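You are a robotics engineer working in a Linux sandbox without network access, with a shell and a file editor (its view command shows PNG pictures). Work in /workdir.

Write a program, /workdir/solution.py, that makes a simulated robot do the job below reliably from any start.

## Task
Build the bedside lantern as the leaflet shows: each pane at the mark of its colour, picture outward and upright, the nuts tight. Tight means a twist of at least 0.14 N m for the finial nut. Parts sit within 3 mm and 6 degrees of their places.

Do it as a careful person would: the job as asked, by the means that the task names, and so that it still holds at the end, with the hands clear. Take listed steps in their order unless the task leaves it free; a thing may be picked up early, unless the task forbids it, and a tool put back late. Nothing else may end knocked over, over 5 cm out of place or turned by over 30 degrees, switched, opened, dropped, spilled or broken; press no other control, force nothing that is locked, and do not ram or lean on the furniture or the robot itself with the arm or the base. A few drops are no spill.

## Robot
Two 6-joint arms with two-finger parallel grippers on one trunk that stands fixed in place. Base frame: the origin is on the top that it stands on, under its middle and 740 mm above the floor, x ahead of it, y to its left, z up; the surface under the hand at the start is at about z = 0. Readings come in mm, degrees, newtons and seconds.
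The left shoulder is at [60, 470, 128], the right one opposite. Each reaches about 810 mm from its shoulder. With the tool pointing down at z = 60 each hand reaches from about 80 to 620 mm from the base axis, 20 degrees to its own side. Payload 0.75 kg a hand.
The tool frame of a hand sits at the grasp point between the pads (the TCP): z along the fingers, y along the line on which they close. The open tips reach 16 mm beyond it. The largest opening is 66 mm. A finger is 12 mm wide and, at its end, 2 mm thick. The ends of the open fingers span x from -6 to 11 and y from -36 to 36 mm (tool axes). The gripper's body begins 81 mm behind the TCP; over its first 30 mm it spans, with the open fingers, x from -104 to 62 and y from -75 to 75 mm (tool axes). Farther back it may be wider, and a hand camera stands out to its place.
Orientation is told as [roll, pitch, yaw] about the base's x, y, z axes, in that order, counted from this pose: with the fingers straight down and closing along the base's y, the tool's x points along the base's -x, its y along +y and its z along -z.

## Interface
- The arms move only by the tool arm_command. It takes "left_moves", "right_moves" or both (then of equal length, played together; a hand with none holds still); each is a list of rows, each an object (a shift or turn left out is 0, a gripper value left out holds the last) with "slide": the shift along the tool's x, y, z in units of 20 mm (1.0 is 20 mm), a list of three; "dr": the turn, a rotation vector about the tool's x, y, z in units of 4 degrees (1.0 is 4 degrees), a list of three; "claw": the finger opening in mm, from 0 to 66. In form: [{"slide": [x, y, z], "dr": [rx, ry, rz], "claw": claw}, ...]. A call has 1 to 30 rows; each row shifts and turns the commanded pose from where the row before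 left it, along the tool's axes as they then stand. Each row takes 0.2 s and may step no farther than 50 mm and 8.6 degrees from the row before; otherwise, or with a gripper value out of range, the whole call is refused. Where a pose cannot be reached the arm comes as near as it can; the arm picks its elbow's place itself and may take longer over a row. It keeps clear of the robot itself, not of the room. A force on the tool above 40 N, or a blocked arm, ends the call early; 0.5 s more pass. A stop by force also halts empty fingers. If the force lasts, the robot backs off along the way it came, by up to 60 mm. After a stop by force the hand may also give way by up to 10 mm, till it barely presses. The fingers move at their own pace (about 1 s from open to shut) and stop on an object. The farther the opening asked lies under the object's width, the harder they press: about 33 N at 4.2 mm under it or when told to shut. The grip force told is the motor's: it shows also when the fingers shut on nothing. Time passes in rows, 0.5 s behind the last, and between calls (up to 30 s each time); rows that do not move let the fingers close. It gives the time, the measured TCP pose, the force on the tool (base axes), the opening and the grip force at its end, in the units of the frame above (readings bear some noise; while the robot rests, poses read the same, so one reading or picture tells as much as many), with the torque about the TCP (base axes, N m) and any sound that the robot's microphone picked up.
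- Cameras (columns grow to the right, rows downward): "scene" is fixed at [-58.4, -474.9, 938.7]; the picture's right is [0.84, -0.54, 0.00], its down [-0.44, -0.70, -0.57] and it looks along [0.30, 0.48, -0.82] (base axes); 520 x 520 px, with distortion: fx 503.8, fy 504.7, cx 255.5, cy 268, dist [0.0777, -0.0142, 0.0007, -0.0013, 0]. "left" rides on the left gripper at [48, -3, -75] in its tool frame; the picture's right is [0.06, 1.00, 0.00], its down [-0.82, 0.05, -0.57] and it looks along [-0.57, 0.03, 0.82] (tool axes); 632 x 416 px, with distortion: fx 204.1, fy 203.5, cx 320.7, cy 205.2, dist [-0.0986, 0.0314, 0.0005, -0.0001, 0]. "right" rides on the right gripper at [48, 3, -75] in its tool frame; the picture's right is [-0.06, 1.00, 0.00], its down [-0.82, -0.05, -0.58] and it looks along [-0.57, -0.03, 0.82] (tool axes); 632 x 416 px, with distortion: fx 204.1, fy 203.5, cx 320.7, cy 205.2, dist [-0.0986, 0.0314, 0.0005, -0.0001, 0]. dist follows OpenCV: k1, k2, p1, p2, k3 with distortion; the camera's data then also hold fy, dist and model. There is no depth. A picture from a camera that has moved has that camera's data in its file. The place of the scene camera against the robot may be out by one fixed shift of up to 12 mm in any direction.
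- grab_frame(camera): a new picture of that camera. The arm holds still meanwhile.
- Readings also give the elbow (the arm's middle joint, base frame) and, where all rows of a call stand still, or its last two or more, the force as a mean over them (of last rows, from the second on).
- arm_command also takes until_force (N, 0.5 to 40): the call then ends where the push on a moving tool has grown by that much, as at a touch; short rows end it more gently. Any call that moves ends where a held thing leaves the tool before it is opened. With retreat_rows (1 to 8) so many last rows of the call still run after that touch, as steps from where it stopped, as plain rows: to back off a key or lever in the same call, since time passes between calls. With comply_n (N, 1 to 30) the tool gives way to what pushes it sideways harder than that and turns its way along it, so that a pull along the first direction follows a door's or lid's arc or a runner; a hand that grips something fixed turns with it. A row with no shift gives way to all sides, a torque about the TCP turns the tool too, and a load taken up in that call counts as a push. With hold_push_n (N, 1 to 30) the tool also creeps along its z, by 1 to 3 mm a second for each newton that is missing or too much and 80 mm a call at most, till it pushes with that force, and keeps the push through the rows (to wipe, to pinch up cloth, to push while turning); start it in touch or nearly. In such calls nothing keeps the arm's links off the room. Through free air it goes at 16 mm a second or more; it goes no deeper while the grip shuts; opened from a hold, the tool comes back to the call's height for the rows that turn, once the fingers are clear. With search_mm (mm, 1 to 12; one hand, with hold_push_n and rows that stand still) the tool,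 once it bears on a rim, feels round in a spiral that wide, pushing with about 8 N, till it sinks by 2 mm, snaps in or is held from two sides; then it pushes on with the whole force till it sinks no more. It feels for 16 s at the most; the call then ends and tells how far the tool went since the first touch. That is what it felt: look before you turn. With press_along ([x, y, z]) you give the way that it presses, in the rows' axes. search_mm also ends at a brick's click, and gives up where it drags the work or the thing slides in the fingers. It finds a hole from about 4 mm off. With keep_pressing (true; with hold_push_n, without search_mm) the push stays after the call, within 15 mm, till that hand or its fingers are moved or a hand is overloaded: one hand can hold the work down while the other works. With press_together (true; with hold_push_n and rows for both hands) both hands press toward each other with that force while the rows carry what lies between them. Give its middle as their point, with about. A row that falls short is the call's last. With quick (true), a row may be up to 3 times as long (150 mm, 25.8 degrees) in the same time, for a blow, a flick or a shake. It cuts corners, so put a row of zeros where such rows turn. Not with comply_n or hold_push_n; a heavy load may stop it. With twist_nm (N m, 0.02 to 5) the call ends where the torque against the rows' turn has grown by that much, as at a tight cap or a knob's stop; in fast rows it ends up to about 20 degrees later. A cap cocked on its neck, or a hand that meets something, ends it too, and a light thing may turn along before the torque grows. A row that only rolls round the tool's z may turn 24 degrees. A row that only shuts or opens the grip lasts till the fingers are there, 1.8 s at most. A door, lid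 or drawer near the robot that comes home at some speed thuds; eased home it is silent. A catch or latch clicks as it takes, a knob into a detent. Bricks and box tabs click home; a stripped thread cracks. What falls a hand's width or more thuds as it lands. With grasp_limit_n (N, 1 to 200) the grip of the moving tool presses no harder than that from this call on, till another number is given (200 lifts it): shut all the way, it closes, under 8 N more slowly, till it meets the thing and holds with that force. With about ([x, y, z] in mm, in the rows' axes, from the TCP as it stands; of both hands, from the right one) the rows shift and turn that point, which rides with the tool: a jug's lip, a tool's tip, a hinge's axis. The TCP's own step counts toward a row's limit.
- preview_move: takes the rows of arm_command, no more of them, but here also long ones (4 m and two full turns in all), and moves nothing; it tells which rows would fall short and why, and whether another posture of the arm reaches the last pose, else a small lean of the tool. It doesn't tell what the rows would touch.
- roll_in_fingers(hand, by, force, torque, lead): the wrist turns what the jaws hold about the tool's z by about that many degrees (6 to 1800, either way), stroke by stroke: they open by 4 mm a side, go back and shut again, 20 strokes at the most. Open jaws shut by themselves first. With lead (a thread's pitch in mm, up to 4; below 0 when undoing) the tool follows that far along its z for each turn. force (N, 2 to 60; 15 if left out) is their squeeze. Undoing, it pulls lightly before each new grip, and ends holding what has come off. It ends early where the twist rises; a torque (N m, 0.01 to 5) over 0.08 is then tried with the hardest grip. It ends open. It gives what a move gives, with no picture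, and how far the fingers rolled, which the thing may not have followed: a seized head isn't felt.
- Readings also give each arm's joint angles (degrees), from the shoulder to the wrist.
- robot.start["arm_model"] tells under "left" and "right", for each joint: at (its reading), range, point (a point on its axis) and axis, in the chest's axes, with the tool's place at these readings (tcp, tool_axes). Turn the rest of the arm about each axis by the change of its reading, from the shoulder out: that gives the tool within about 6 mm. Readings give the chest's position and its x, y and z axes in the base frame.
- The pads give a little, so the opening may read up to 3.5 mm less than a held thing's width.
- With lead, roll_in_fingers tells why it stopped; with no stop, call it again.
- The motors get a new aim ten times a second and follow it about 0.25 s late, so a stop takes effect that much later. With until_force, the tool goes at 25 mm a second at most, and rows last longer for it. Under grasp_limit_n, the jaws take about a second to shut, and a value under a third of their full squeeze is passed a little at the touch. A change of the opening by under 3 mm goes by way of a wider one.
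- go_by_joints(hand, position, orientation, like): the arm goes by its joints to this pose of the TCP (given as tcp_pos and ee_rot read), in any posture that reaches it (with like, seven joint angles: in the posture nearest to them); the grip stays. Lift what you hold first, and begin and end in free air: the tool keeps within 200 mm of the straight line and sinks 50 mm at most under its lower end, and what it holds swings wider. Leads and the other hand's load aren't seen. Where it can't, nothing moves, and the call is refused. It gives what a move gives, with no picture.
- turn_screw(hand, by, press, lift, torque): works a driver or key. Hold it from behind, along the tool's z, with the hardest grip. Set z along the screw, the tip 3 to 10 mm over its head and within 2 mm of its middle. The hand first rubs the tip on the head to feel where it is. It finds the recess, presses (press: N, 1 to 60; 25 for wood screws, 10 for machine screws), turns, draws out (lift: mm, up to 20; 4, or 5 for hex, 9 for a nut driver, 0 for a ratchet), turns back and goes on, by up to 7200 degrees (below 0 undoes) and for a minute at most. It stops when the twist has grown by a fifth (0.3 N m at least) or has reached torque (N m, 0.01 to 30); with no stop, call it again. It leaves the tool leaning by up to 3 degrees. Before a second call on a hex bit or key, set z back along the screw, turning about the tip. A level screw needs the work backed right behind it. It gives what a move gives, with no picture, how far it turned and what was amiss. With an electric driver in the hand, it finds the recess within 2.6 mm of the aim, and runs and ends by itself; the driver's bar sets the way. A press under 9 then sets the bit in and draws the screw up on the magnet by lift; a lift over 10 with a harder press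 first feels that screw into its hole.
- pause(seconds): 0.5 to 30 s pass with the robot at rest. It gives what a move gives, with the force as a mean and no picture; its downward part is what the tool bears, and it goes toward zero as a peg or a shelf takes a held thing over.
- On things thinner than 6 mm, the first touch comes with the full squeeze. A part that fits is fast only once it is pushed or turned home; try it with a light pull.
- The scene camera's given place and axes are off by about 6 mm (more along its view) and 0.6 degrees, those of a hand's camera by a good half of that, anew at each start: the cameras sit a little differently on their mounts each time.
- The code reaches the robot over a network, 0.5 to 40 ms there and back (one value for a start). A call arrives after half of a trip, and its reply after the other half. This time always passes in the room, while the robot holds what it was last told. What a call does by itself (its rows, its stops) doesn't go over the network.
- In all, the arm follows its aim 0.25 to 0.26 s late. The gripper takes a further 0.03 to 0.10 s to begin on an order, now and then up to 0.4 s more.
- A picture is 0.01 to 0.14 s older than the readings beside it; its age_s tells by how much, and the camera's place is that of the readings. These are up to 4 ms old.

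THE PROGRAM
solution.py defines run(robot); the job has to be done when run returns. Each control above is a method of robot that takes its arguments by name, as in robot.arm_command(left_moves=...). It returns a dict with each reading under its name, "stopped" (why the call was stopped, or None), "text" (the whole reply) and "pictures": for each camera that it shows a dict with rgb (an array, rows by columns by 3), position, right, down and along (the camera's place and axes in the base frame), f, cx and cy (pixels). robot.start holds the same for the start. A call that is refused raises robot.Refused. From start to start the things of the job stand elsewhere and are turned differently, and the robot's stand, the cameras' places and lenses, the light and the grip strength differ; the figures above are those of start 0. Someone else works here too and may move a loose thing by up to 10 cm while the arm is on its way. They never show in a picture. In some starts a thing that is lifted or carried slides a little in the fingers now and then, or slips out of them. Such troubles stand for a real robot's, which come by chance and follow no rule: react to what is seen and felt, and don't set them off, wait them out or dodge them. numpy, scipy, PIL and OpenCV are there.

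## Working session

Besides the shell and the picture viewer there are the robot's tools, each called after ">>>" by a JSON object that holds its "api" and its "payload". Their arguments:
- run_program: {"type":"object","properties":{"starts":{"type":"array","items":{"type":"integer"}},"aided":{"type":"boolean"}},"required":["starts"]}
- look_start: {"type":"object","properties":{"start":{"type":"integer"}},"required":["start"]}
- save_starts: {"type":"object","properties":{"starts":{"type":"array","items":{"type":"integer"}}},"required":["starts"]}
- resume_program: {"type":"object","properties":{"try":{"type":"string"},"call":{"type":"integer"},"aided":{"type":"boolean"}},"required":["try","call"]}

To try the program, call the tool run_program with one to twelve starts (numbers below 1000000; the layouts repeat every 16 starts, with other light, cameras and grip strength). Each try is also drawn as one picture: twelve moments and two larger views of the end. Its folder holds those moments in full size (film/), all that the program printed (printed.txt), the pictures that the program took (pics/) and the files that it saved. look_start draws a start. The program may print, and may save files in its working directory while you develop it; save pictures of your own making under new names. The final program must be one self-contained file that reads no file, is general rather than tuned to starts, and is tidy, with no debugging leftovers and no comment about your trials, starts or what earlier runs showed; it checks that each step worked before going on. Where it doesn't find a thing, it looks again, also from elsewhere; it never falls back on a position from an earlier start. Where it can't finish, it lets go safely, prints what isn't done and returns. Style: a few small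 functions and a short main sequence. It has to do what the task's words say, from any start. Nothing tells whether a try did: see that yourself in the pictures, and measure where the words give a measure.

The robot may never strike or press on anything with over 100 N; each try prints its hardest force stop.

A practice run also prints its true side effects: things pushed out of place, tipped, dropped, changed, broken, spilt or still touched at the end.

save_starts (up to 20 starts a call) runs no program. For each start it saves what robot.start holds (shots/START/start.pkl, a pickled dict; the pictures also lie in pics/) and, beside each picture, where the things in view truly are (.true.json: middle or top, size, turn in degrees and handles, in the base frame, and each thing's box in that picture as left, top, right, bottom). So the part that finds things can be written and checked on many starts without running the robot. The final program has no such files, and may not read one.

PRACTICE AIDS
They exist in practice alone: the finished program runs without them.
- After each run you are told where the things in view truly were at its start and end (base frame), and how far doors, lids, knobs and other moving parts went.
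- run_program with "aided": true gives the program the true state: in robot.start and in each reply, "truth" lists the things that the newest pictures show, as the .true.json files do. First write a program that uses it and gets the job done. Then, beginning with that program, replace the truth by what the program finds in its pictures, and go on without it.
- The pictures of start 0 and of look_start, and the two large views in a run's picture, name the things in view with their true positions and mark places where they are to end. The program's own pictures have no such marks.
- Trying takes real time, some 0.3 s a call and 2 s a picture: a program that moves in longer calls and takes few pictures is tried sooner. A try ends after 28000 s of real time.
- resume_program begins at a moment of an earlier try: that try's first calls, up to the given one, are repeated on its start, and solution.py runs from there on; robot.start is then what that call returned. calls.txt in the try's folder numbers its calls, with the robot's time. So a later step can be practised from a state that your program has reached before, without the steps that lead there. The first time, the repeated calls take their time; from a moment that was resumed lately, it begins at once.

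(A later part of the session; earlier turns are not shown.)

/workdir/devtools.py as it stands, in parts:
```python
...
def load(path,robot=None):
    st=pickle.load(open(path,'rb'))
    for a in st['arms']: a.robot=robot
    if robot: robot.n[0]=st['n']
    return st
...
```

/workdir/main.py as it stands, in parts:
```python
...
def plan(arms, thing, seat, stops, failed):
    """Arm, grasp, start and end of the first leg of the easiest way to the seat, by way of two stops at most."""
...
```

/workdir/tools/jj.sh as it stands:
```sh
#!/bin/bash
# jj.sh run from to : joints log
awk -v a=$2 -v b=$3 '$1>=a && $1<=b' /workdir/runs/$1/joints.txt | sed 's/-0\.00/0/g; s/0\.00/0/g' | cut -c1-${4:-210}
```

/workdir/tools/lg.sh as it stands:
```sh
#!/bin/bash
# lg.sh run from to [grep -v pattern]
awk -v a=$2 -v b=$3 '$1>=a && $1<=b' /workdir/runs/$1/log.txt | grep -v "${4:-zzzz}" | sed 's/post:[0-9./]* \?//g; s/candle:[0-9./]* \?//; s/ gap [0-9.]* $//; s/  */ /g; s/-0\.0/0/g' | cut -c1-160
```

```bash
cd /workdir && cat > /tmp/ent2.py <<'EOF'
import sys,glob,re,numpy as np
V=lambda l:[np.array(x.split(),float) for x in re.findall(r'\[([-\d. ]*)\]',l)]
for run in sys.argv[1:]:
  for d in sorted(glob.glob(f'/workdir/runs/{run}_start*')):
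    ch=None; k=0; out=[]
    for l in open(d+'/log.txt'):
        a=l.split()
        if len(a)<2: continue
        if a[1]=='PLAN': plan=l; k=0; pane='pane' in l
        if a[1]=='WATCH': w=V(l)[0]
        if a[1]=='CHECK_HOLD': ch=V(l)
        if a[1]=='INSERT': c0=ch; n0=a[0]; arm=a[4]
        if a[1] in('INSERTED','NOTIN') and 'pane depth 116' in l:
            k+=1
            if k<=2: print(d[14:].replace('_start','/'),n0,a[2][:3],arm,'lean',plan.split('lean')[1].split()[0],'try',k,'OK ' if a[1]=='INSERTED' else 'NO ','hand',c0[0][:2].round(),'watch az %.0f'%np.degrees(np.arctan2(*(c0[0]-w)[1::-1])),'in hand',c0[1],'end',V(l)[0])
EOF
python3 /tmp/ent2.py 050 | sed 's/  */ /g; s/\[ /[/g' | awk '{print}' | cut -c1-140
```

```text
050/114 405 gre l lean -10.0 try 1 OK hand [207. 11.] watch az 137 in hand [-0.2 0.1 -0.3 -0.1 0.7 -0. ] end [-0.5 -0.1 -0.4]
050/114 467 gre r lean -10.0 try 1 OK hand [262. -42.] watch az -61 in hand [1. 0.1 -1.4 0.2 0.3 0.2] end [-0.1 -0.1 -0.6]
050/114 522 blu l lean 10.0 try 1 NO hand [319. 15.] watch az 33 in hand [1.4 0.3 -1.7 -1.5 0.5 -0.2] end [3.9 1.8 116.9]
050/114 555 blu l lean 10.0 try 2 NO hand [321. 17.] watch az 33 in hand [1.9 0.3 -2.6 -1.2 0.3 -0.3] end [-3.1 -3.4 112.3]
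050/114 1402 yel l lean -10.0 try 1 OK hand [212. 14.] watch az 136 in hand [-1.2 -0. 1.5 0. 0.7 0.1] end [1.9 0.3 0.7]
050/114 1460 red l lean 10.0 try 1 OK hand [260. 66.] watch az 123 in hand [0.6 0.4 -1.1 -1.5 0.1 -0.3] end [-1.1 0.1 0.6]
050/115 498 yel l lean -10.0 try 1 OK hand [181. 2.] watch az 47 in hand [-0.1 -0. -1. -0.3 0.2 -0.1] end [1. -1.2 0.1]
050/115 554 yel r lean -10.0 try 1 OK hand [244. -49.] watch az -61 in hand [-1.4 0. -1.6 0.1 -0. 0.2] end [-0. 1.2 -0.7]
050/115 619 gre l lean -10.0 try 1 OK hand [294. 11.] watch az 46 in hand [-0.8 -0.1 -0.5 -0.3 0.3 -0.1] end [0.5 -0.7 -0.1]
050/115 677 red l lean -10.0 try 1 OK hand [182. 2.] watch az 47 in hand [-1. -0.1 3.6 -0.2 1.3 -0.1] end [0.5 0.7 0.2]
050/115 736 blu l lean -0.0 try 1 OK hand [230. 62.] watch az 123 in hand [-0.1 0.1 -1.3 -0.4 -0.7 -0.1] end [0.9 -0.3 -0.3]
050/116 438 yel l lean -10.0 try 1 OK hand [184. 6.] watch az 136 in hand [-0.3 0.1 -0.4 -0.1 0.3 -0.1] end [-0.2 -2.3 -0.3]
050/116 503 yel r lean -10.0 try 1 OK hand [240. -49.] watch az -63 in hand [1.1 0.1 -2.7 0.2 0. 0.2] end [-0.6 0.1 0.5]
050/116 560 gre l lean 10.0 try 1 OK hand [293. 11.] watch az 135 in hand [-0.4 -0.1 -1.4 -0.2 -0.6 -0.1] end [1.4 -1.1 0.7]
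050/116 622 red l lean -10.0 try 1 OK hand [185. 6.] watch az 136 in hand [-0.2 0. 1.5 -0.1 -0.6 -0.1] end [0.2 -0.2 0.1]
050/116 683 blu l lean -0.0 try 1 NO hand [236. 60.] watch az 122 in hand [1.5 0. 0.3 -0.1 -1. -0.1] end [-1.2 -0.6 111.6]
050/116 709 blu l lean -0.0 try 2 OK hand [242. 56.] watch az 121 in hand [2.2 0.1 -0.4 -0.2 -6.3 -0.2] end [-0.3 1.5 0.6]
050/117 395 yel l lean -10.0 try 1 OK hand [166. 19.] watch az 137 in hand [0.1 0.1 0.1 -0.1 0.7 0.1] end [-0.3 -0.3 -0.6]
050/117 468 yel r lean -10.0 try 1 OK hand [222. -36.] watch az -62 in hand [1.4 0.3 -2.1 0.1 0.7 0.1] end [-0.3 0.8 -0.6]
050/117 534 gre l lean -10.0 try 1 OK hand [277. 19.] watch az 137 in hand [-1.1 0.2 -1.1 -0.1 0.8 -0. ] end [0.3 0.1 -0.2]
050/117 593 red l lean -10.0 try 1 OK hand [167. 19.] watch az 137 in hand [-0.9 0.1 1.2 -0. 0.2 0.1] end [-0.5 0.6 1.2]
050/117 674 blu l lean 10.0 try 1 OK hand [220. 75.] watch az 122 in hand [-0.7 0. 0.2 0.5 -0.1 -0.1] end [0.9 0.9 1.4]
050/119 412 yel l lean -10.0 try 1 OK hand [176. -6.] watch az 48 in hand [0.5 -0.1 1.8 -0.2 0.2 -0.1] end [0.4 -0.5 0.2]
050/119 474 yel r lean -10.0 try 1 OK hand [243. -47.] watch az -46 in hand [-0.9 0.1 -2.6 0.1 0.9 0.2] end [0.5 1.1 0.3]
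050/119 553 gre l lean 10.0 try 1 NO hand [281. 23.] watch az 49 in hand [0.7 0.3 -1.1 -1.6 1.4 -0.2] end [-3.1 4.1 111.5]
050/119 584 gre l lean 10.0 try 2 NO hand [283. 18.] watch az 48 in hand [3.9 0.6 -2.9 -1.5 -8.2 -0.5] end [-1.1 7.8 110.6]
050/119 1590 gre l lean -10.0 try 1 OK hand [289. 32.] watch az 51 in hand [0.7 -0. 0.4 0. -0.3 -0.1] end [1. -0.4 0.6]
050/119 1649 red l lean -10.0 try 1 OK hand [185. -10.] watch az 46 in hand [-0.1 -0. 0.3 -0. -0.2 0. ] end [0.3 -2. 0.3]
050/119 1706 blu l lean -0.0 try 1 OK hand [222. 58.] watch az 137 in hand [0.7 0.1 -4.8 -0. -0.3 -0.1] end [-0.5 1.7 -0.3]
050/120 382 blu l lean -10.0 try 1 OK hand [199. -2.] watch az 46 in hand [-0.6 -0.1 -1.8 -0.1 0.1 -0. ] end [0.1 -1. -0.2]
050/120 444 blu r lean -10.0 try 1 OK hand [271. -43.] watch az -47 in hand [1.3 0.4 -2. -0.1 0.5 0. ] end [0.5 -1. 0.5]
050/120 504 red l lean -10.0 try 1 OK hand [306. 22.] watch az 46 in hand [1.1 -0.1 -0.6 -0. -0.4 -0. ] end [-0.6 0.8 0.9]
050/120 568 gre l lean -10.0 try 1 OK hand [200. 0.] watch az 46 in hand [-1. -0. -1.9 -0. -0.3 -0.1] end [-0.3 2.1 -0. ]
050/120 626 yel l lean -0.0 try 1 OK hand [237. 64.] watch az 136 in hand [-0. 0.1 0.7 -0. 0.2 -0.1] end [1. -1.2 0.3]
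050/121 457 yel l lean -10.0 try 1 OK hand [184. 10.] watch az 136 in hand [-0.2 0. -2.3 -0.3 0.1 -0.1] end [0.7 0.3 -0.4]
050/121 521 yel r lean -10.0 try 1 OK hand [240. -45.] watch az -61 in hand [2.4 0. 8.9 0.3 0.4 0.4] end [-0.8 -0.2 0.6]
050/121 584 gre l lean 10.0 try 1 OK hand [293. 19.] watch az 134 in hand [1.3 -0.4 -2.9 0.4 0.3 0.1] end [-0.1 0.1 0.3]
050/121 644 red l lean -10.0 try 1 OK hand [185. 13.] watch az 134 in hand [-0.8 -0.1 0.8 -0.3 -0.1 0. ] end [-0.5 0.5 -0.8]
050/121 701 blu l lean -0.0 try 1 OK hand [239. 69.] watch az 120 in hand [0.2 0.2 -0.2 -0.9 -0.6 -0.1] end [0.2 1.7 -1.1]
050/124 452 yel l lean -10.0 try 1 OK hand [166. 1.] watch az 135 in hand [-1.1 0.1 -1.3 -0.2 0.5 -0.1] end [0. -0. -0.3]
050/124 521 yel r lean -10.0 try 1 OK hand [223. -57.] watch az -62 in hand [0.4 0.1 0.2 0.2 0.1 0.2] end [-0.3 -0.3 -0.3]
050/124 585 gre l lean 10.0 try 1 OK hand [279. 4.] watch az 134 in hand [1. 0. -0.3 -0.2 -0.3 -0.2] end [0.6 0.2 0.5]
050/124 648 red l lean -10.0 try 1 OK hand [165. -1.] watch az 136 in hand [0.4 0.1 -0.7 -0.1 -0.2 -0.1] end [0. 2.2 0.6]
050/124 712 blu l lean -0.0 try 1 NO hand [220. 52.] watch az 121 in hand [0.3 -0. -0.1 0.1 0.1 -0.2] end [-0.4 -1.5 112.5]
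050/124 733 blu l lean -0.0 try 2 NO hand [225. 52.] watch az 119 in hand [1. 0.1 -0.5 -0.1 -4. -0.2] end [1.5 -4.8 115.5]
050/125 678 blu l lean -10.0 try 1 OK hand [186. 11.] watch az 137 in hand [-0.7 0.1 1.5 -0. -0.6 -0.1] end [-0.8 0.3 -0.3]
050/125 741 blu r lean -10.0 try 1 OK hand [240. -45.] watch az -63 in hand [-0.2 0.1 -1.5 0.1 0.2 0.2] end [1.5 1. -0.7]
050/126 548 gre l lean -10.0 try 1 OK hand [206. -18.] watch az 131 in hand [0.2 0.2 0.8 0.1 -0.1 0. ] end [1.1 1.1 -0.5]
050/126 606 gre r lean -10.0 try 1 OK hand [232. -103.] watch az -92 in hand [-1.7 0.1 -1.2 0.2 0.2 0.1] end [1.2 -1.2 -0.4]
050/126 666 blu l lean 10.0 try 1 OK hand [204. -29.] watch az 134 in hand [1.4 -0.1 -2.7 -0.1 -0.4 0. ] end [0.2 -0.3 0. ]
050/126 732 blu r lean -10.0 try 1 OK hand [305. -70.] watch az -47 in hand [-0.2 0.2 0. 0.2 -0.5 0.1] end [-0.5 -0.1 -0. ]
050/126 794 yel l lean -10.0 try 1 OK hand [203. -7.] watch az 130 in hand [0.7 0. 0.5 0.1 0.1 0. ] end [2.6 1.9 -0.1]
050/126 851 red l lean -10.0 try 1 OK hand [259. 4.] watch az 50 in hand [-0.9 0.1 -1.7 -0.1 1. 0. ] end [1.1 -0.3 -0.1]
050/127 511 yel l lean -10.0 try 1 NO hand [174. -1.] watch az 137 in hand [1.2 -0. -1. 0.3 0.4 -0.1] end [3.6 -10.8 112.3]
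050/127 538 yel l lean -10.0 try 2 OK hand [176. -7.] watch az 138 in hand [2.6 0.1 -2.1 0. -5.6 0. ] end [0.7 0.4 -0.7]
050/127 607 yel r lean -10.0 try 1 OK hand [226. -55.] watch az -63 in hand [-0.5 0.1 -0.6 0.1 0.2 0.2] end [-0.6 -0.7 -0.2]
050/127 668 gre l lean -10.0 try 1 OK hand [283. -2.] watch az 136 in hand [2.3 0.1 11.8 -0. -0.2 0.1] end [0. 0.3 0.5]
050/127 733 red l lean -10.0 try 1 OK hand [173. 0.] watch az 136 in hand [1.2 0.1 7.5 -0. 0.3 0.1] end [0.2 0.6 0.2]
050/127 793 blu l lean -0.0 try 1 OK hand [226. 55.] watch az 121 in hand [0.3 0.1 -3. -0.1 -0.1 -0.1] end [0.2 1.4 0.2]
050/97 417 yel l lean -0.0 try 1 NO hand [277. 118.] watch az 119 in hand [-0.4 -0.1 0.7 0.1 -0.5 0. ] end [-0. 0.8 97.5]
050/97 451 yel l lean -0.0 try 2 OK hand [280. 117.] watch az 118 in hand [-0.7 0. 0.8 0.1 0.7 -0.2] end [-0.4 -0.5 0.4]
050/97 513 gre l lean -0.0 try 1 OK hand [330. 170.] watch az 29 in hand [0.6 -0. -0.4 -0.1 0.1 -0. ] end [0.1 -0.2 0.3]
050/97 570 red l lean -0.0 try 1 OK hand [219. 171.] watch az 45 in hand [0.7 -0.3 -2. 0.3 0.1 0.1] end [0.5 1.3 0. ]
050/97 632 blu l lean -0.0 try 1 OK hand [278. 228.] watch az 120 in hand [-0.5 -0.2 -0.3 0.3 0.8 -0.1] end [0.1 0.2 1.1]
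```

```bash
cd /workdir && ls runs/050_start114 | grep "^o05[012]" | tr '\n' ' '; python3 - <<'EOF'
import cv2,numpy as np
a=[cv2.imread(f'/workdir/runs/050_start114/{n}.jpg') for n in ('o0522l','o0516l','o1402l')]
print(a[0].shape)
cv2.imwrite('/tmp/a.png',np.hstack([cv2.resize(x[100:700,500:760],None,fx=2,fy=2,interpolation=cv2.INTER_CUBIC) for x in a]))
EOF
```

```text
o0505l.jpg o0508l.jpg o0516l.jpg o0516r.jpg o0520l.jpg o0520r.jpg o0522l.jpg o0522r.jpg o0527l.jpg o0527r.jpg (832, 1264, 3)
```

View /tmp/a.png

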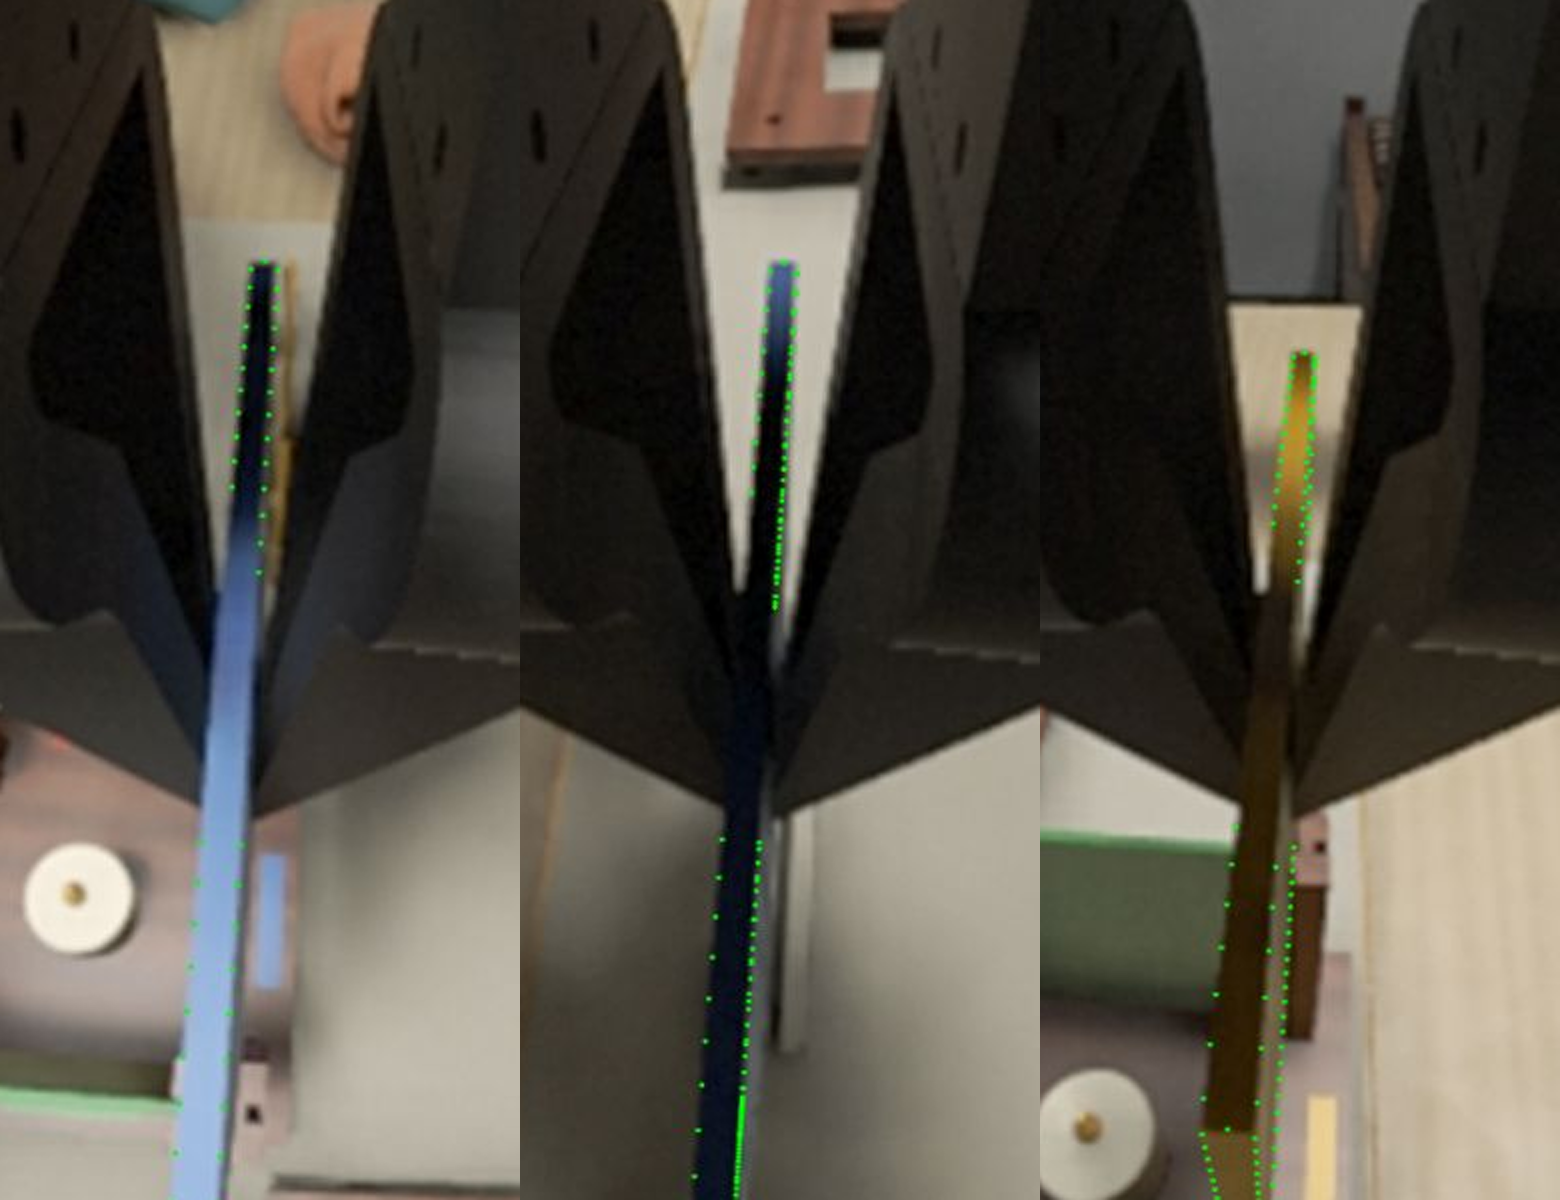

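```bash
cd /workdir && grep  "INSERTED\|NOTIN\|DONE\|MISHAP\|STOPPED\|PLAN\|SITE\|INSPECT" runs/050_start125/log.txt | cut -c1-150 | head -60; tools/lg.sh 050_start125 84 130 | head -70
```

```text
56 INSPECT candle True [403.5 -49.9 9.6] tilt 0 true[411 -52 38]y-98.0t0 d[7 -2 -1]
56 PLAN candle [404 -50 10] right lean -0.0 effort [10, 0] to [169 -6 25] last 1.4 s
97 INSERTED candle depth 4 at [0.4 -0.1 1.6] [1.2 0.5 0.0] true[174 -6 54]y-76.0t4 d[7 -1 -2]
SITE [257.8 2.1 7.5] from [169.8 -5.9 7.5 -4.9 -0.7 158.7]
123 STOPPED right stopped in row 2 (right hand): the arm was blocked (hand on something outside); the commanded pose is now the measured one
136 MISHAP in set_down the base is not where it was
136 MISHAP in slide_base the base is not where it was
138 MISHAP in set_down the right arm finds no clear way
156 INSERTED candle depth 0 at [1.3 4.5 1.8] [1.5 -0.2 0.1] true[128 -197 29]y126.0t2 d[7 -1 -3]
166 INSPECT base True [245.0 6.9 7.7] tilt 1 true[252 5 85]y87.0t1 d[8 -2 0]
172 INSPECT candle True [121.5 -196.3 2.2] tilt 0 true[128 -197 29]y126.0t0 d[7 -1 -2]
172 PLAN candle [121 -196 2] right lean -0.0 effort [0, 0] to [245 7 26] last 1.5 s
216 INSERTED candle depth 4 at [-0.0 0.4 0.8] [-0.6 -0.1 0.3] true[253 5 55]y125.0t1 d[8 -2 -1]
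SITE [245.2 7.1 8.1] from [245.2 7.1 8.1 -1.2 0.4 177.3]
220 DONE candle t 223.3 cpu 32 base [245.2 7.1 8.1 -1.2 0.4 177.3]
220 PLAN post [216 142 9] left lean -0.0 effort [0, 0] to [193 65 25] STOP 0.8 s
227 STOPPED left stopped in row 5 (left hand): the force on the tool passed its limit at 46 N (the readings are from after the stop); the commanded po
231 STOPPED left stopped in row 5 (left hand): the force on the tool passed its limit at 46 N (the readings are from after the stop); the commanded po
232 MISHAP in take_hold the hand does not get down to the post
243 INSPECT base True [245.2 6.8 8.3] tilt 1 true[252 5 85]y87.0t1 d[8 -2 -0]
249 INSPECT post True [232.5 144.5 11.4] tilt 1 true[251 139 69]y-92.0t0 d[18 -6 -2]
255 INSPECT post True [243.4 141.6 8.9] tilt 0 true[251 139 69]y-92.0t0 d[7 -3 0]
255 PLAN post [243 142 9] left lean -20.0 effort [4, 16] to [188 -45 26] STOP 1.0 s
309 INSERTED post depth 136 at [0.4 1.4 -0.3] [-0.1 0.4 -0.2] true[194 -47 85]y-93.0t1 d[7 -1 -1]
313 PLAN post [188 -44 26] right lean -20.0 effort [0, 0] to [298 -50 27] last 0.4 s
376 INSERTED post depth 136 at [0.5 1.7 0.1] [0.6 1.3 -0.0] true[303 -52 87]y-94.0t1 d[8 -2 -0]
380 DONE post t 394.9 cpu 58 base [244.4 8.3 8.5 -1.1 0.0 176.8]
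380 PLAN post [216 208 9] left lean -20.0 effort [0, 15] to [186 -44 26] last 0.2 s
383 MISHAP in take_hold the post is not where it was
393 INSPECT base True [244.7 8.1 8.1] tilt 1 true[251 6 85]y86.0t1 d[7 -2 -0]
399 INSPECT post True [244.9 271.4 17.9] tilt 81 true[254 271 69]y-92.0t0 d[-49 -11 42]
405 INSPECT post True [243.8 206.6 8.8] tilt 0 true[252 205 69]y-91.0t0 d[8 -2 0]
405 PLAN post [244 207 9] left lean -20.0 effort [0, 15] to [187 -44 25] last 0.2 s
458 INSERTED post depth 136 at [-0.6 1.7 0.2] [-0.1 0.0 -0.3] true[193 -46 85]y176.0t1 d[6 -2 -0]
462 DONE post t 526.6 cpu 75 base [245.3 9.4 7.9 -1.4 -0.0 176.7]
462 PLAN post [216 273 9] left lean -20.0 effort [0, 0] to [303 61 27] last 0.2 s
471 MISHAP in take_hold the fingers have missed the post
481 INSPECT base True [245.0 7.9 7.7] tilt 1 true[251 6 85]y86.0t1 d[7 -2 0]
487 INSPECT post True [247.6 339.4 9.2] tilt 0 true[256 337 69]y-92.0t0 d[8 -2 -0]
493 INSPECT post True [247.5 338.8 9.9] tilt 0 true[256 337 69]y-92.0t0 d[9 -2 -1]
493 PLAN post [247 339 10] left lean -10.0 effort [0, 10] to [303 60 27] last 0.2 s
543 INSERTED post depth 136 at [0.1 -0.3 -0.1] [-0.6 0.8 -0.1] true[310 57 87]y176.0t1 d[7 -2 0]
547 DONE post t 630.0 cpu 89 base [245.3 8.0 8.2 -1.3 0.0 176.7]
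547 PLAN post [216 340 10] left lean -0.0 effort [0, 0] to [193 66 25] last 0.2 s
550 MISHAP in take_hold the post is not where it was
560 INSPECT base True [244.8 7.8 7.9] tilt 1 true[251 6 85]y86.0t1 d[7 -2 0]
566 INSPECT post True [245.9 272.2 9.0] tilt 0 true[254 271 69]y-92.0t0 d[8 -1 0]
572 INSPECT post True [245.1 272.8 9.5] tilt 0 true[254 271 69]y-92.0t0 d[9 -2 -0]
572 PLAN post [245 273 9] left lean -10.0 effort [0, 0] to [193 66 26] last 0.2 s
627 INSERTED post depth 136 at [0.3 0.7 0.0] [-0.6 0.3 -0.5] true[200 64 85]y176.0t1 d[7 -2 -1]
631 DONE post t 733.7 cpu 106 base [245.8 9.2 8.8 -1.3 0.2 176.9]
631 PLAN blue pane [438 172 11] left lean -10.0 effort [18, 2] to [191 12 30] STOP 1.7 s
634 MISHAP in take_hold the blue pane is not where it was
644 INSPECT base True [245.1 7.7 8.0] tilt 1 true[251 6 85]y86.0t1 d[7 -2 0]
650 INSPECT blue pane True [459.1 167.2 7.8] tilt 1 true[468 163 66]y-92.0t4 d[10 -4 1]
656 INSPECT blue pane True [464.5 166.4 11.0] tilt 4 true[468 163 66]y-92.0t4 d[7 -4 -2]
656 PLAN blue pane [464 166 11] left lean -10.0 effort [0, 3] to [190 11 29] STOP 1.8 s
714 INSERTED blue pane depth 116 at [-0.8 0.3 -0.3] [-0.7 -0.1 -0.1] true[197 8 86]y-94.0t1 d[7 -2 -2]
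718 PLAN blue pane [190 10 31] right lean -10.0 effort [13, 34] to [242 -48 32] last 0.5 s
776 INSERTED blue pane depth 116 at [1.5 1.0 -0.7] [-0.3 -1.1 0.1] true[247 -49 87]y-4.0t2 d[8 -2 -1]
85 steer 2 moves, left [0.2 0.2 -0.5 0.7 0.0 0.2]
86 along 4.5 at [0.4 -0.4 5.2] [0.7 -0.1 0.1] F [-1 -4 0]
89 steer 3 moves, left [-0.2 -0.4 0.1 0.7 0.3 0]
90 along 2.3 at [0.2 0.6 2.9] [1.0 0.2 0.1] F [1 -1 2]
91 along -0.1 at [0.2 0.5 1.9] [1.1 0.2 0] F [-1 -8 3]
92 along -1.1 at [0.1 0.4 2.0] [1.1 0.3 0] F [-1 -2 7]
93 along -1.0 at [0.3 0.1 1.9] [1.1 0.3 0.1] F [-2 -10 10]
95 track r 0.77 [0.5 0.4 0.1 0 0.2 0.2] tilt 3.5
95 track l 0.75 [-0.1 -0.1 0.0 0.0 0 0] tilt 3.5
95 look r base:0.77/0.0
95 look l 
97 look r 
97 look l 
97 CHECK_HOLD r t 125.9 gap 36.5 [163.8 -3.6 52.0] [0.2 0.2 -3.7 0.9 0.2 -0.8] true[174 -6 54]y-76.0t4 d[7 -1 -2]
97 INSERTED candle depth 4 at [0.4 -0.1 1.6] [1.2 0.5 0.0] true[174 -6 54]y-76.0t4 d[7 -1 -2]
97 SET_DOWN r t 125.9 gap 36.5 [163.8 -3.6 52.0] [0.2 0.2 -3.7 0.9 0.2 -0.8] true[174 -6 54]y-76.0t4 d[7 -1 -2]
100 look r base:0.78/1.4 
102 look r base:0.76/0.9 
104 look r base:0.77/1.9 
106 look r base:0.63/2.5 
108 look r base:0.66/2.0 
110 look r base:0.15/0.0 
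112 look r base:0.16/0.0 
114 look r base:0.13/0.0 
116 look r base:0.12/0.0 
118 look r base:0.13/0.0 
120 look r base:0.12/0.0 
122 look r base:0.15/0.0 
123 STOPPED right stopped in row 2 (right hand): the arm was blocked (hand on something outside); the commanded pose is now the measured one
124 look r base:0.17/0.0 
126 look r base:0.15/0.0 
128 look r base:0.14/0.0 
130 look r base:0.16/0.0 
```

View /workdir/runs/050_start125/film.png

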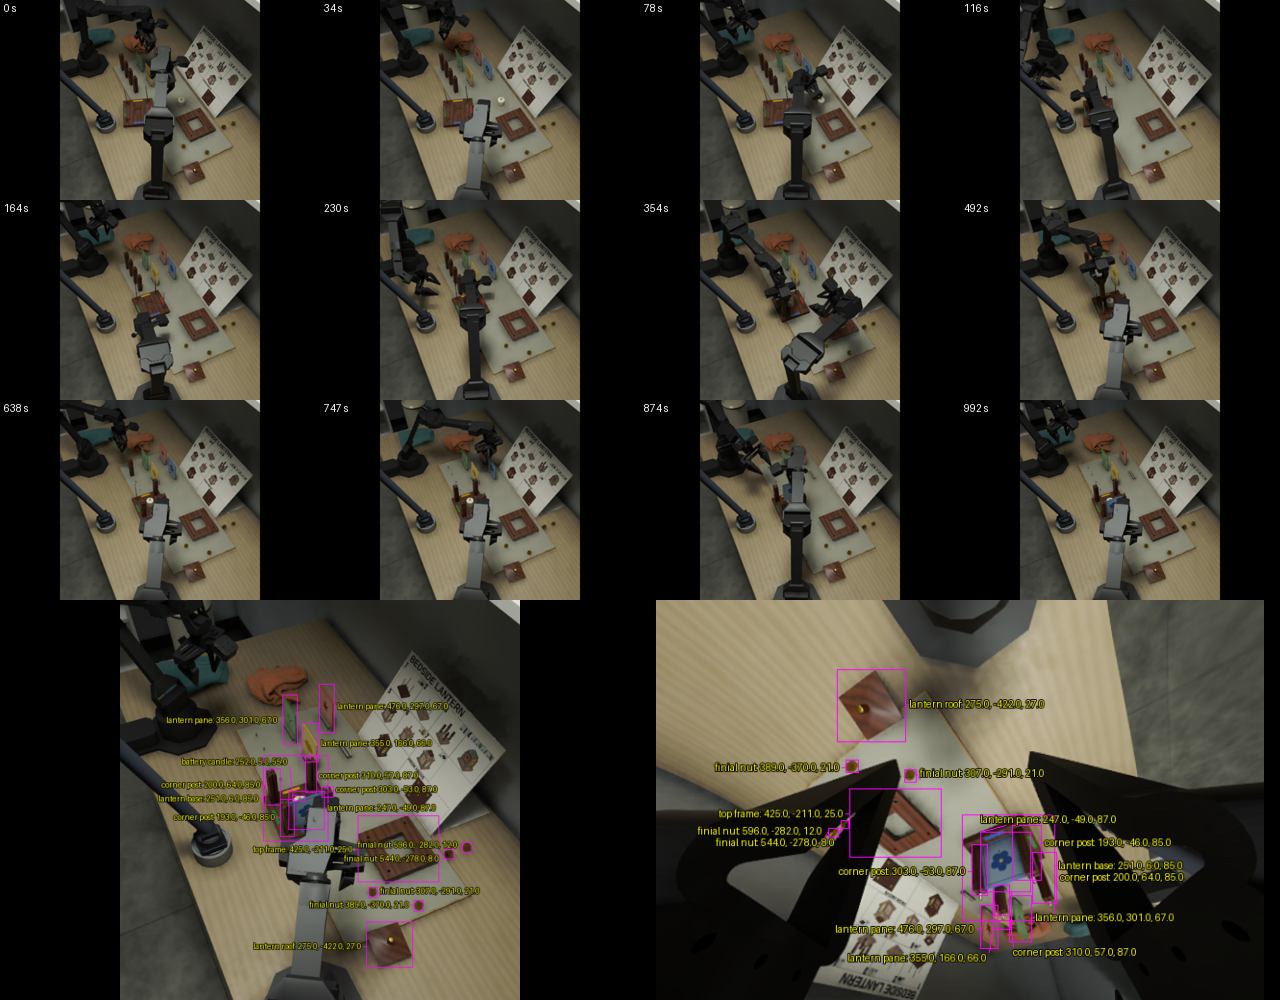

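```bash
cd /workdir && tools/jj.sh 050_start125 97 137 190 | sed 's/ M \[[^]]*\]//'; grep -h "SITE\|DONE candle" runs/050_start*/log.txt runs/043_start*/log.txt runs/041_start*/log.txt | cut -c1-110 | paste - - | cut -c1-200
```

```text
98 l 13 130.0 d [72.77 -29.59 -21.12 -65.80 34.42 120.04] lead [-0.11 -0.46 -0.74 -0.08 0.02 -0.13] q [-59 -28 102 -1 103 1] p [135.5 345.1 281.0] F [-1 -0 -3] gap 66.0 
99 r 3 131.1 d [-1.68 -1.69 1.54 0.31 -2.00 -1.73] lead [-1.26 -0.59 -0.08 -0.18 -0.47 0.04] q [78 40 71 -3 67 -82] p [165.3 -3.5 51.9] F [-2 5 7] gap 36.5 24.7
101 r 3 132.4 d [-1.25 1.81 -1.74 -0.42 0.53 -0.05] lead [-2.38 0.96 -1.40 -0.77 -0.47 0.29] q [78 41 70 -2 68 -83] p [165.9 -3.6 51.7] F [-10 -17 13] gap 36.5 25.0
103 r 2 133.4 d [-1.16 -0.04 -0.38 -0.33 -0.41 0.41] lead [-3.04 0.56 -1.10 -1.15 -0.81 0.33] q [77 41 70 -2 68 -82] p [170.5 -1.1 52.0] F [-11 -12 11] gap 36.5 24.9
105 r 2 134.4 d [-1.59 0.58 -1.35 1.08 1.17 -0.57] lead [-3.00 0.53 -1.25 -0.87 0.26 -0.23] q [76 42 69 -2 68 -82] p [182.4 1.2 52.6] F [-9 -10 8] gap 36.5 25.0
107 r 2 135.5 d [-1.40 2.81 -5.08 0.96 4.79 2.83] lead [-3.96 0.65 -1.63 -1.07 -0.26 0.97] q [75 44 64 -0 73 -81] p [183.1 3.5 52.8] F [-13 -16 9] gap 36.5 24.9
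109 r 3 136.7 d [-1.42 -2.47 2.81 0.47 -3.25 1.87] lead [-2.18 -1.40 0.44 -0.50 -0.49 0.30] q [72 44 65 -0 70 -78] p [211.6 2.8 52.5] F [-2 12 4] gap 36.5 25.3
111 r 3 137.9 d [-1.42 2.66 -3.00 0.49 1.80 -4.02] lead [-3.26 0.44 -1.12 -0.79 -0.39 -1.24] q [72 45 63 0 72 -81] p [212.1 3.0 52.6] F [-12 -13 9] gap 36.5 25.4
113 r 3 139.2 d [-1.16 0.23 -0.67 -0.44 -0.19 -1.43] lead [-4.13 0.27 -1.07 -1.32 -0.81 -0.26] q [72 45 62 0 72 -83] p [214.9 4.6 52.7] F [-15 -12 8] gap 36.5 25.1
115 r 3 140.4 d [-1.19 0.30 -0.71 -0.35 -0.09 0.83] lead [-4.91 0.27 -1.25 -1.61 -0.53 1.27] q [71 45 62 0 72 -84] p [219.6 6.8 52.7] F [-16 -13 5] gap 36.5 25.1
117 r 3 141.7 d [-1.28 0.66 -1.21 -0.29 0.83 0.87] lead [-6.05 0.31 -1.29 -1.83 -0.47 2.95] q [71 46 61 0 73 -85] p [221.8 8.6 53.1] F [-20 -16 7] gap 36.5 25.4
119 r 3 142.9 d [-1.35 0.37 -0.80 -0.28 0.36 1.42] lead [-7.01 0.21 -1.09 -1.98 -0.54 3.92] q [71 46 60 0 73 -84] p [226.3 10.0 53.9] F [-20 -11 5] gap 36.5 25.2
121 r 3 144.2 d [-1.48 0.39 -0.51 -0.13 0.13 0.41] lead [-6.45 0.21 -0.81 -2.17 -0.40 4.19] q [69 47 59 0 73 -84] p [244.4 7.1 54.3] F [-15 -1 7] gap 36.5 25.2
123 r 2 145.7 d [6.50 0.21 0.05 2.21 1.04 -4.55] lead [0 0 0 0 0 0] q [69 47 58 0 74 -84] p [244.2 8.2 54.4] F [3 6 2] gap 36.5 25.1 stopped in row 2 (right hand): the ar
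125 r 2 146.8 d [-1.15 0.26 -0.27 -0.31 0.13 -0.97] lead [-1.08 0.30 -0.37 -0.43 0.21 -0.16] q [68 47 58 0 74 -85] p [244.4 7.9 54.2] F [-2 3 2] gap 36.5 24.8
127 r 2 147.8 d [-1.10 0.31 -0.36 -0.37 0.18 -0.10] lead [-2.14 0.52 -0.52 -0.83 -0.04 -0.22] q [68 47 58 0 74 -85] p [244.4 7.3 54.5] F [-9 -8 -2] gap 36.5 24.7
129 r 2 148.9 d [-1.04 0.21 -0.18 -0.39 -0.39 -0.05] lead [-3.16 0.77 -0.76 -1.21 -0.32 -0.25] q [68 47 58 0 74 -85] p [244.7 7.4 54.5] F [-13 -9 -0] gap 36.5 25.0
131 r 5 150.5 d [3.17 -1.99 0.03 1.22 0.60 0.30] lead [0.01 -1.04 -0.47 0.04 0.16 -0.37] q [68 47 58 0 74 -85] p [245.1 8.3 57.4] F [2 5 -3] gap 36.5 25.0
132 r 5 152.2 d [0.08 -2.24 -3.78 0.01 4.91 0.02] lead [0.09 -1.11 -0.71 0.03 0.15 -0.28] q [68 45 54 0 79 -85] p [245.5 9.5 95.0] F [0 -1 -5] gap 36.5 24.9
134 r 5 154.6 d [-0.21 1.61 -22.45 -0.53 22.27 0.56] lead [-0.06 -0.38 -1.02 -0.07 0.33 0.20] q [68 46 32 -0 101 -85] p [246.7 7.4 202.3] F [-5 -12 -6] gap 36.5 24.7
137 r 2 156.5 d [0.12 -0.91 0.45 0.02 -0.21 -0.11] lead [0.07 -1.31 -0.23 -0.06 -0.29 0.01] q [68 46 32 -0 101 -85] p [246.6 6.8 203.9] F [-4 -9 -5] gap 36.5 25.2
SITE [260.5 12.1 8.8] from [260.5 12.1 8.8 -0.2 0.1 -90.5]	144 DONE candle t 182.3 cpu 51 base [260.5 12.1 8.8 -0.2 0.1 -90.5]
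SITE [238.9 8.0 8.5] from [318.9 -0.0 8.5 -0.0 0.1 0.1]	163 DONE candle t 202.8 cpu 35 base [240.9 8.6 8.5 0.1 0.1 4.1]
SITE [243.4 7.7 8.2] from [323.4 -0.3 8.2 -0.2 0.1 0.1]	172 DONE candle t 241.3 cpu 75 base [240.4 5.0 8.1 -0.2 0.0 0.8]
SITE [224.5 21.8 9.1] from [280.5 53.8 9.1 -0.1 0.0 0.8]	125 DONE candle t 151.1 cpu 20 base [220.6 21.2 9.4 0.1 -0.0 -0.3]
SITE [224.9 5.9 8.6] from [248.9 -10.1 8.6 -0.3 0.1 11.9]	145 DONE candle t 155.6 cpu 20 base [228.9 5.7 8.8 0.1 0.1 12.3]
SITE [255.3 11.7 9.1] from [351.3 35.7 9.1 0.3 -0.1 -169.1]	124 DONE candle t 152.6 cpu 22 base [259.8 12.9 8.6 0.3 0.5 -166.7]
SITE [239.8 8.7 8.8] from [319.8 0.7 8.8 -0.4 -0.0 0.1]	119 DONE candle t 123.3 cpu 20 base [238.7 10.0 8.9 -0.1 0.1 -0.7]
SITE [221.5 -0.9 8.4] from [221.5 -0.9 8.4 -0.3 0.4 -0.3]	187 DONE candle t 247.5 cpu 80 base [221.5 -0.9 8.4 -0.3 0.4 -0.3]
SITE [257.8 2.1 7.5] from [169.8 -5.9 7.5 -4.9 -0.7 158.7]	SITE [245.2 7.1 8.1] from [245.2 7.1 8.1 -1.2 0.4 177.3]
220 DONE candle t 223.3 cpu 32 base [245.2 7.1 8.1 -1.2 0.4 177.3]	SITE [252.2 -54.9 9.8] from [196.2 1.1 9.8 -0.5 0.1 -117.3]
284 DONE candle t 349.3 cpu 57 base [250.9 -54.5 10.1 -0.7 0.0 -110.7]	SITE [258.4 -15.0 8.0] from [194.4 9.0 8.0 -0.6 -2.4 24.8]
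SITE [246.2 2.5 7.7] from [230.2 -5.5 7.7 0.0 -0.9 0.7]	246 DONE candle t 269.7 cpu 33 base [231.0 0.9 7.7 0.4 -0.9 0.1]
SITE [271.6 173.2 9.0] from [327.6 205.2 9.0 -0.2 0.0 0.3]	157 DONE candle t 186.0 cpu 24 base [276.1 175.8 9.2 -0.1 0.0 -0.1]
SITE [223.9 5.6 8.6] from [247.9 -10.4 8.6 -0.2 0.1 12.0]	173 DONE candle t 204.5 cpu 24 base [221.8 8.1 8.5 -0.3 0.1 12.6]
SITE [259.3 4.2 9.2] from [379.3 -11.8 9.2 -0.2 0.2 162.0]	131 DONE candle t 127.1 cpu 21 base [260.8 2.7 9.1 -0.2 -0.3 163.7]
SITE [259.0 10.2 8.7] from [323.0 2.2 8.7 0.0 -0.3 0.2]	125 DONE candle t 150.0 cpu 21 base [258.5 9.6 8.4 0.1 -0.3 -1.6]
SITE [223.4 -0.3 8.4] from [223.4 -0.3 8.4 -0.2 0.4 -0.2]	201 DONE candle t 247.6 cpu 71 base [223.4 -0.3 8.4 -0.2 0.4 -0.2]
SITE [246.0 1.7 9.2] from [198.0 1.7 9.2 -0.2 -0.2 -117.1]	171 DONE candle t 200.3 cpu 29 base [249.3 2.1 9.0 -0.4 -0.2 -109.5]
SITE [259.4 -15.1 7.8] from [195.4 8.9 7.8 -0.5 -2.0 25.1]	158 DONE candle t 172.6 cpu 22 base [231.9 -15.6 8.2 -0.1 -0.8 0.3]
SITE [271.3 24.2 8.5] from [271.3 24.2 8.5 -0.1 0.2 -12.4]	138 DONE candle t 113.3 cpu 21 base [271.3 24.2 8.5 -0.1 0.2 -12.4]
SITE [271.6 172.2 8.8] from [327.6 204.2 8.8 -0.2 -0.1 0.4]	162 DONE candle t 185.3 cpu 22 base [273.5 173.5 9.3 -0.1 -0.1 0.1]
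SITE [243.0 10.3 8.2] from [323.0 2.3 8.2 -0.2 0.5 0.3]	204 DONE candle t 239.4 cpu 83 base [243.2 10.2 8.3 -0.2 0.4 2.3]
SITE [266.3 4.5 8.8] from [266.3 4.5 8.8 -0.1 -0.0 -105.6]	156 DONE candle t 211.3 cpu 41 base [266.3 4.5 8.8 -0.1 -0.0 -105.6]
SITE [223.1 5.7 8.6] from [247.1 -10.3 8.6 -0.2 0.2 11.9]	138 DONE candle t 149.7 cpu 28 base [227.8 5.6 8.6 -0.4 0.1 12.5]
SITE [257.6 11.0 8.6] from [353.6 35.0 8.6 0.1 0.0 -169.1]	130 DONE candle t 165.6 cpu 28 base [256.8 9.3 8.4 0.0 0.2 -169.0]
SITE [238.7 10.1 8.2] from [318.7 2.1 8.2 -0.4 0.2 0.2]	124 DONE candle t 133.2 cpu 28 base [239.2 10.8 9.1 -0.0 0.3 1.9]
SITE [260.0 5.3 9.2] from [380.0 -10.7 9.2 -0.2 0.3 161.9]	132 DONE candle t 138.0 cpu 30 base [257.6 5.2 9.1 -0.2 -0.2 162.8]
SITE [258.3 10.3 8.9] from [322.3 2.3 8.9 0.0 -0.1 0.2]	114 DONE candle t 155.3 cpu 30 base [258.6 10.7 8.8 -0.0 -0.1 1.6]
SITE [258.6 3.7 7.3] from [170.6 -4.3 7.3 -5.3 -0.8 159.0]	SITE [236.3 9.0 8.0] from [228.3 9.0 8.0 1.1 -0.5 -179.4]
394 DONE candle t 371.1 cpu 53 base [228.9 8.5 8.0 1.0 0.3 -179.3]	SITE [258.0 -54.4 9.2] from [202.0 1.6 9.2 -0.6 -0.0 -117.1]
177 DONE candle t 197.8 cpu 40 base [254.4 -52.1 9.4 -0.4 0.0 -113.8]	SITE [276.7 28.4 8.6] from [276.7 28.4 8.6 -0.1 0.1 -12.1]
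105 DONE candle t 118.4 cpu 27 base [276.7 28.4 8.6 -0.1 0.1 -12.1]	SITE [265.7 171.1 8.8] from [329.7 203.1 8.8 -0.2 -0.1 0.1]
202 DONE candle t 222.0 cpu 35 base [267.6 171.7 8.6 -0.1 -0.1 -0.3]	
```

```bash
cd /workdir && cat > /tmp/lay.py <<'EOF'
import json,glob,numpy as np,pickle
for s in range(16):
    T={}
    for f in glob.glob(f'/workdir/shots/{s}/pics/*.true.json'):
        j=json.load(open(f)); j=j if isinstance(j,list) else j.get('things',j)
        for t in j: T.setdefault(t['name'],[]).append(t)
    b=[v[0] for k,v in T.items() if 'base' in k]; fr=[v[0] for k,v in T.items() if 'frame' in k]
    if b and fr:
        b,fr=b[0],fr[0]; print(s,'base',b['centre'],b.get('yaw'),b.get('tilt'),'frame',fr['centre'],fr.get('yaw'),'edge x',fr['centre'][0]-235,'near rod - edge',round(b['centre'][0]-55*(abs(np.cos(np.radians(b['yaw'])))+abs(np.sin(np.radians(b['yaw']))))-fr['centre'][0]+235))
    else: print(s,list(T))
EOF
python3 /tmp/lay.py; ls shots/0/pics; cat shots/0/pics/000_scene.true.json | head -c 1500
```

```text
0 base [273.0, 27.0, 86.0] -102.0 0 frame [410.0, -155.0, 25.0] -90.0 edge x 175.0 near rod - edge 33
1 base [325.0, 200.0, 86.0] -90.0 0 frame [410.0, -5.0, 25.0] -90.0 edge x 175.0 near rod - edge 95
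2 base [261.0, 15.0, 86.0] -180.0 0 frame [410.0, -155.0, 25.0] -90.0 edge x 175.0 near rod - edge 31
3 base [325.0, 0.0, 86.0] -90.0 0 frame [410.0, -205.0, 25.0] -90.0 edge x 175.0 near rod - edge 95
4 base [325.0, 0.0, 86.0] -90.0 0 frame [410.0, -205.0, 25.0] -90.0 edge x 175.0 near rod - edge 95
5 base [275.0, 50.0, 86.0] -90.0 0 frame [360.0, -155.0, 25.0] -90.0 edge x 125.0 near rod - edge 95
6 base [264.0, 8.0, 86.0] 165.0 0 frame [410.0, -205.0, 25.0] -90.0 edge x 175.0 near rod - edge 22
7 base [244.0, -11.0, 86.0] -78.0 0 frame [310.0, -205.0, 25.0] -90.0 edge x 75.0 near rod - edge 104
8 base [352.0, 33.0, 86.0] 101.0 0 frame [410.0, -155.0, 25.0] -90.0 edge x 175.0 near rod - edge 113
9 base [325.0, 0.0, 86.0] -90.0 0 frame [410.0, -205.0, 25.0] -90.0 edge x 175.0 near rod - edge 95
10 base [381.0, -13.0, 86.0] 72.0 0 frame [410.0, -205.0, 25.0] -90.0 edge x 175.0 near rod - edge 137
11 base [325.0, 0.0, 86.0] -90.0 0 frame [410.0, -205.0, 25.0] -90.0 edge x 175.0 near rod - edge 95
12 base [225.0, 0.0, 86.0] -90.0 0 frame [310.0, -205.0, 25.0] -90.0 edge x 75.0 near rod - edge 95
13 base [173.0, -7.0, 84.0] 69.0 4 frame [410.0, -205.0, 25.0] -90.0 edge x 175.0 near rod - edge -73
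14 base [202.0, 0.0, 86.0] 152.0 0 frame [410.0, -205.0, 25.0] -90.0 edge x 175.0 near rod - edge -47
15 base [194.0, 8.0, 85.0] -65.0 2 frame [410.0, -205.0, 25.0] -90.0 edge x 175.0 near rod - edge -54
000_left.json
000_left.png
000_left.true.json
000_right.json
000_right.png
000_right.true.json
000_scene.json
000_scene.png
000_scene.true.json
{"time_s": 0.0, "things": [{"name": "lantern base", "centre": [273.0, 27.0, 86.0], "size": [160.0, 160.0, 154.0], "yaw": -102.0, "tilt": 0, "foot_top_z": [9.0, 163.0], "box": [212, 205, 307, 318]}, {"name": "battery candle", "centre": [123.0, -88.0, 29.0], "size": [38.0, 38.0, 58.0], "yaw": -31.0, "tilt": 0, "foot_top_z": [0.0, 58.0], "box": [215, 336, 235, 362]}, {"name": "corner post", "centre": [225.0, 190.0, 69.0], "size": [22.0, 22.0, 120.0], "yaw": -90.0, "tilt": 0, "foot_top_z": [9.0, 129.0], "box": [191, 195, 210, 241]}, {"name": "corner post", "centre": [225.0, 256.0, 69.0], "size": [22.0, 22.0, 120.0], "yaw": -90.0, "tilt": 0, "foot_top_z": [9.0, 129.0], "box": [177, 177, 194, 222]}, {"name": "corner post", "centre": [225.0, 322.0, 69.0], "size": [22.0, 22.0, 120.0], "yaw": -90.0, "tilt": 0, "foot_top_z": [9.0, 129.0], "box": [163, 158, 181, 204]}, {"name": "corner post", "centre": [225.0, 388.0, 69.0], "size": [22.0, 22.0, 120.0], "yaw": -90.0, "tilt": 0, "foot_top_z": [9.0, 129.0], "box": [151, 141, 168, 186]}, {"name": "lantern pane", "centre": [443.0, 355.0, 67.0], "size": [96.0, 3.0, 115.0], "yaw": -90.0, "tilt": 2, "foot_top_z": [9.0, 124.0], "box": [234, 112, 257, 168]}, {"name": "lantern pane", "centre": [325.0, 220.0, 67.0], "size": [96.0, 3.0, 115.0], "yaw": -90.0, "tilt": 0, "foot_top_z": [9.0, 124.0], "box": [220, 162, 245, 222]}, {"name": "lantern pane", "centre": [323.0, 355.0, 67.0], "size": [96.0, 3.0, 115.0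], "yaw": -90.0, "tilt": 2, "foot_top_z": [
```

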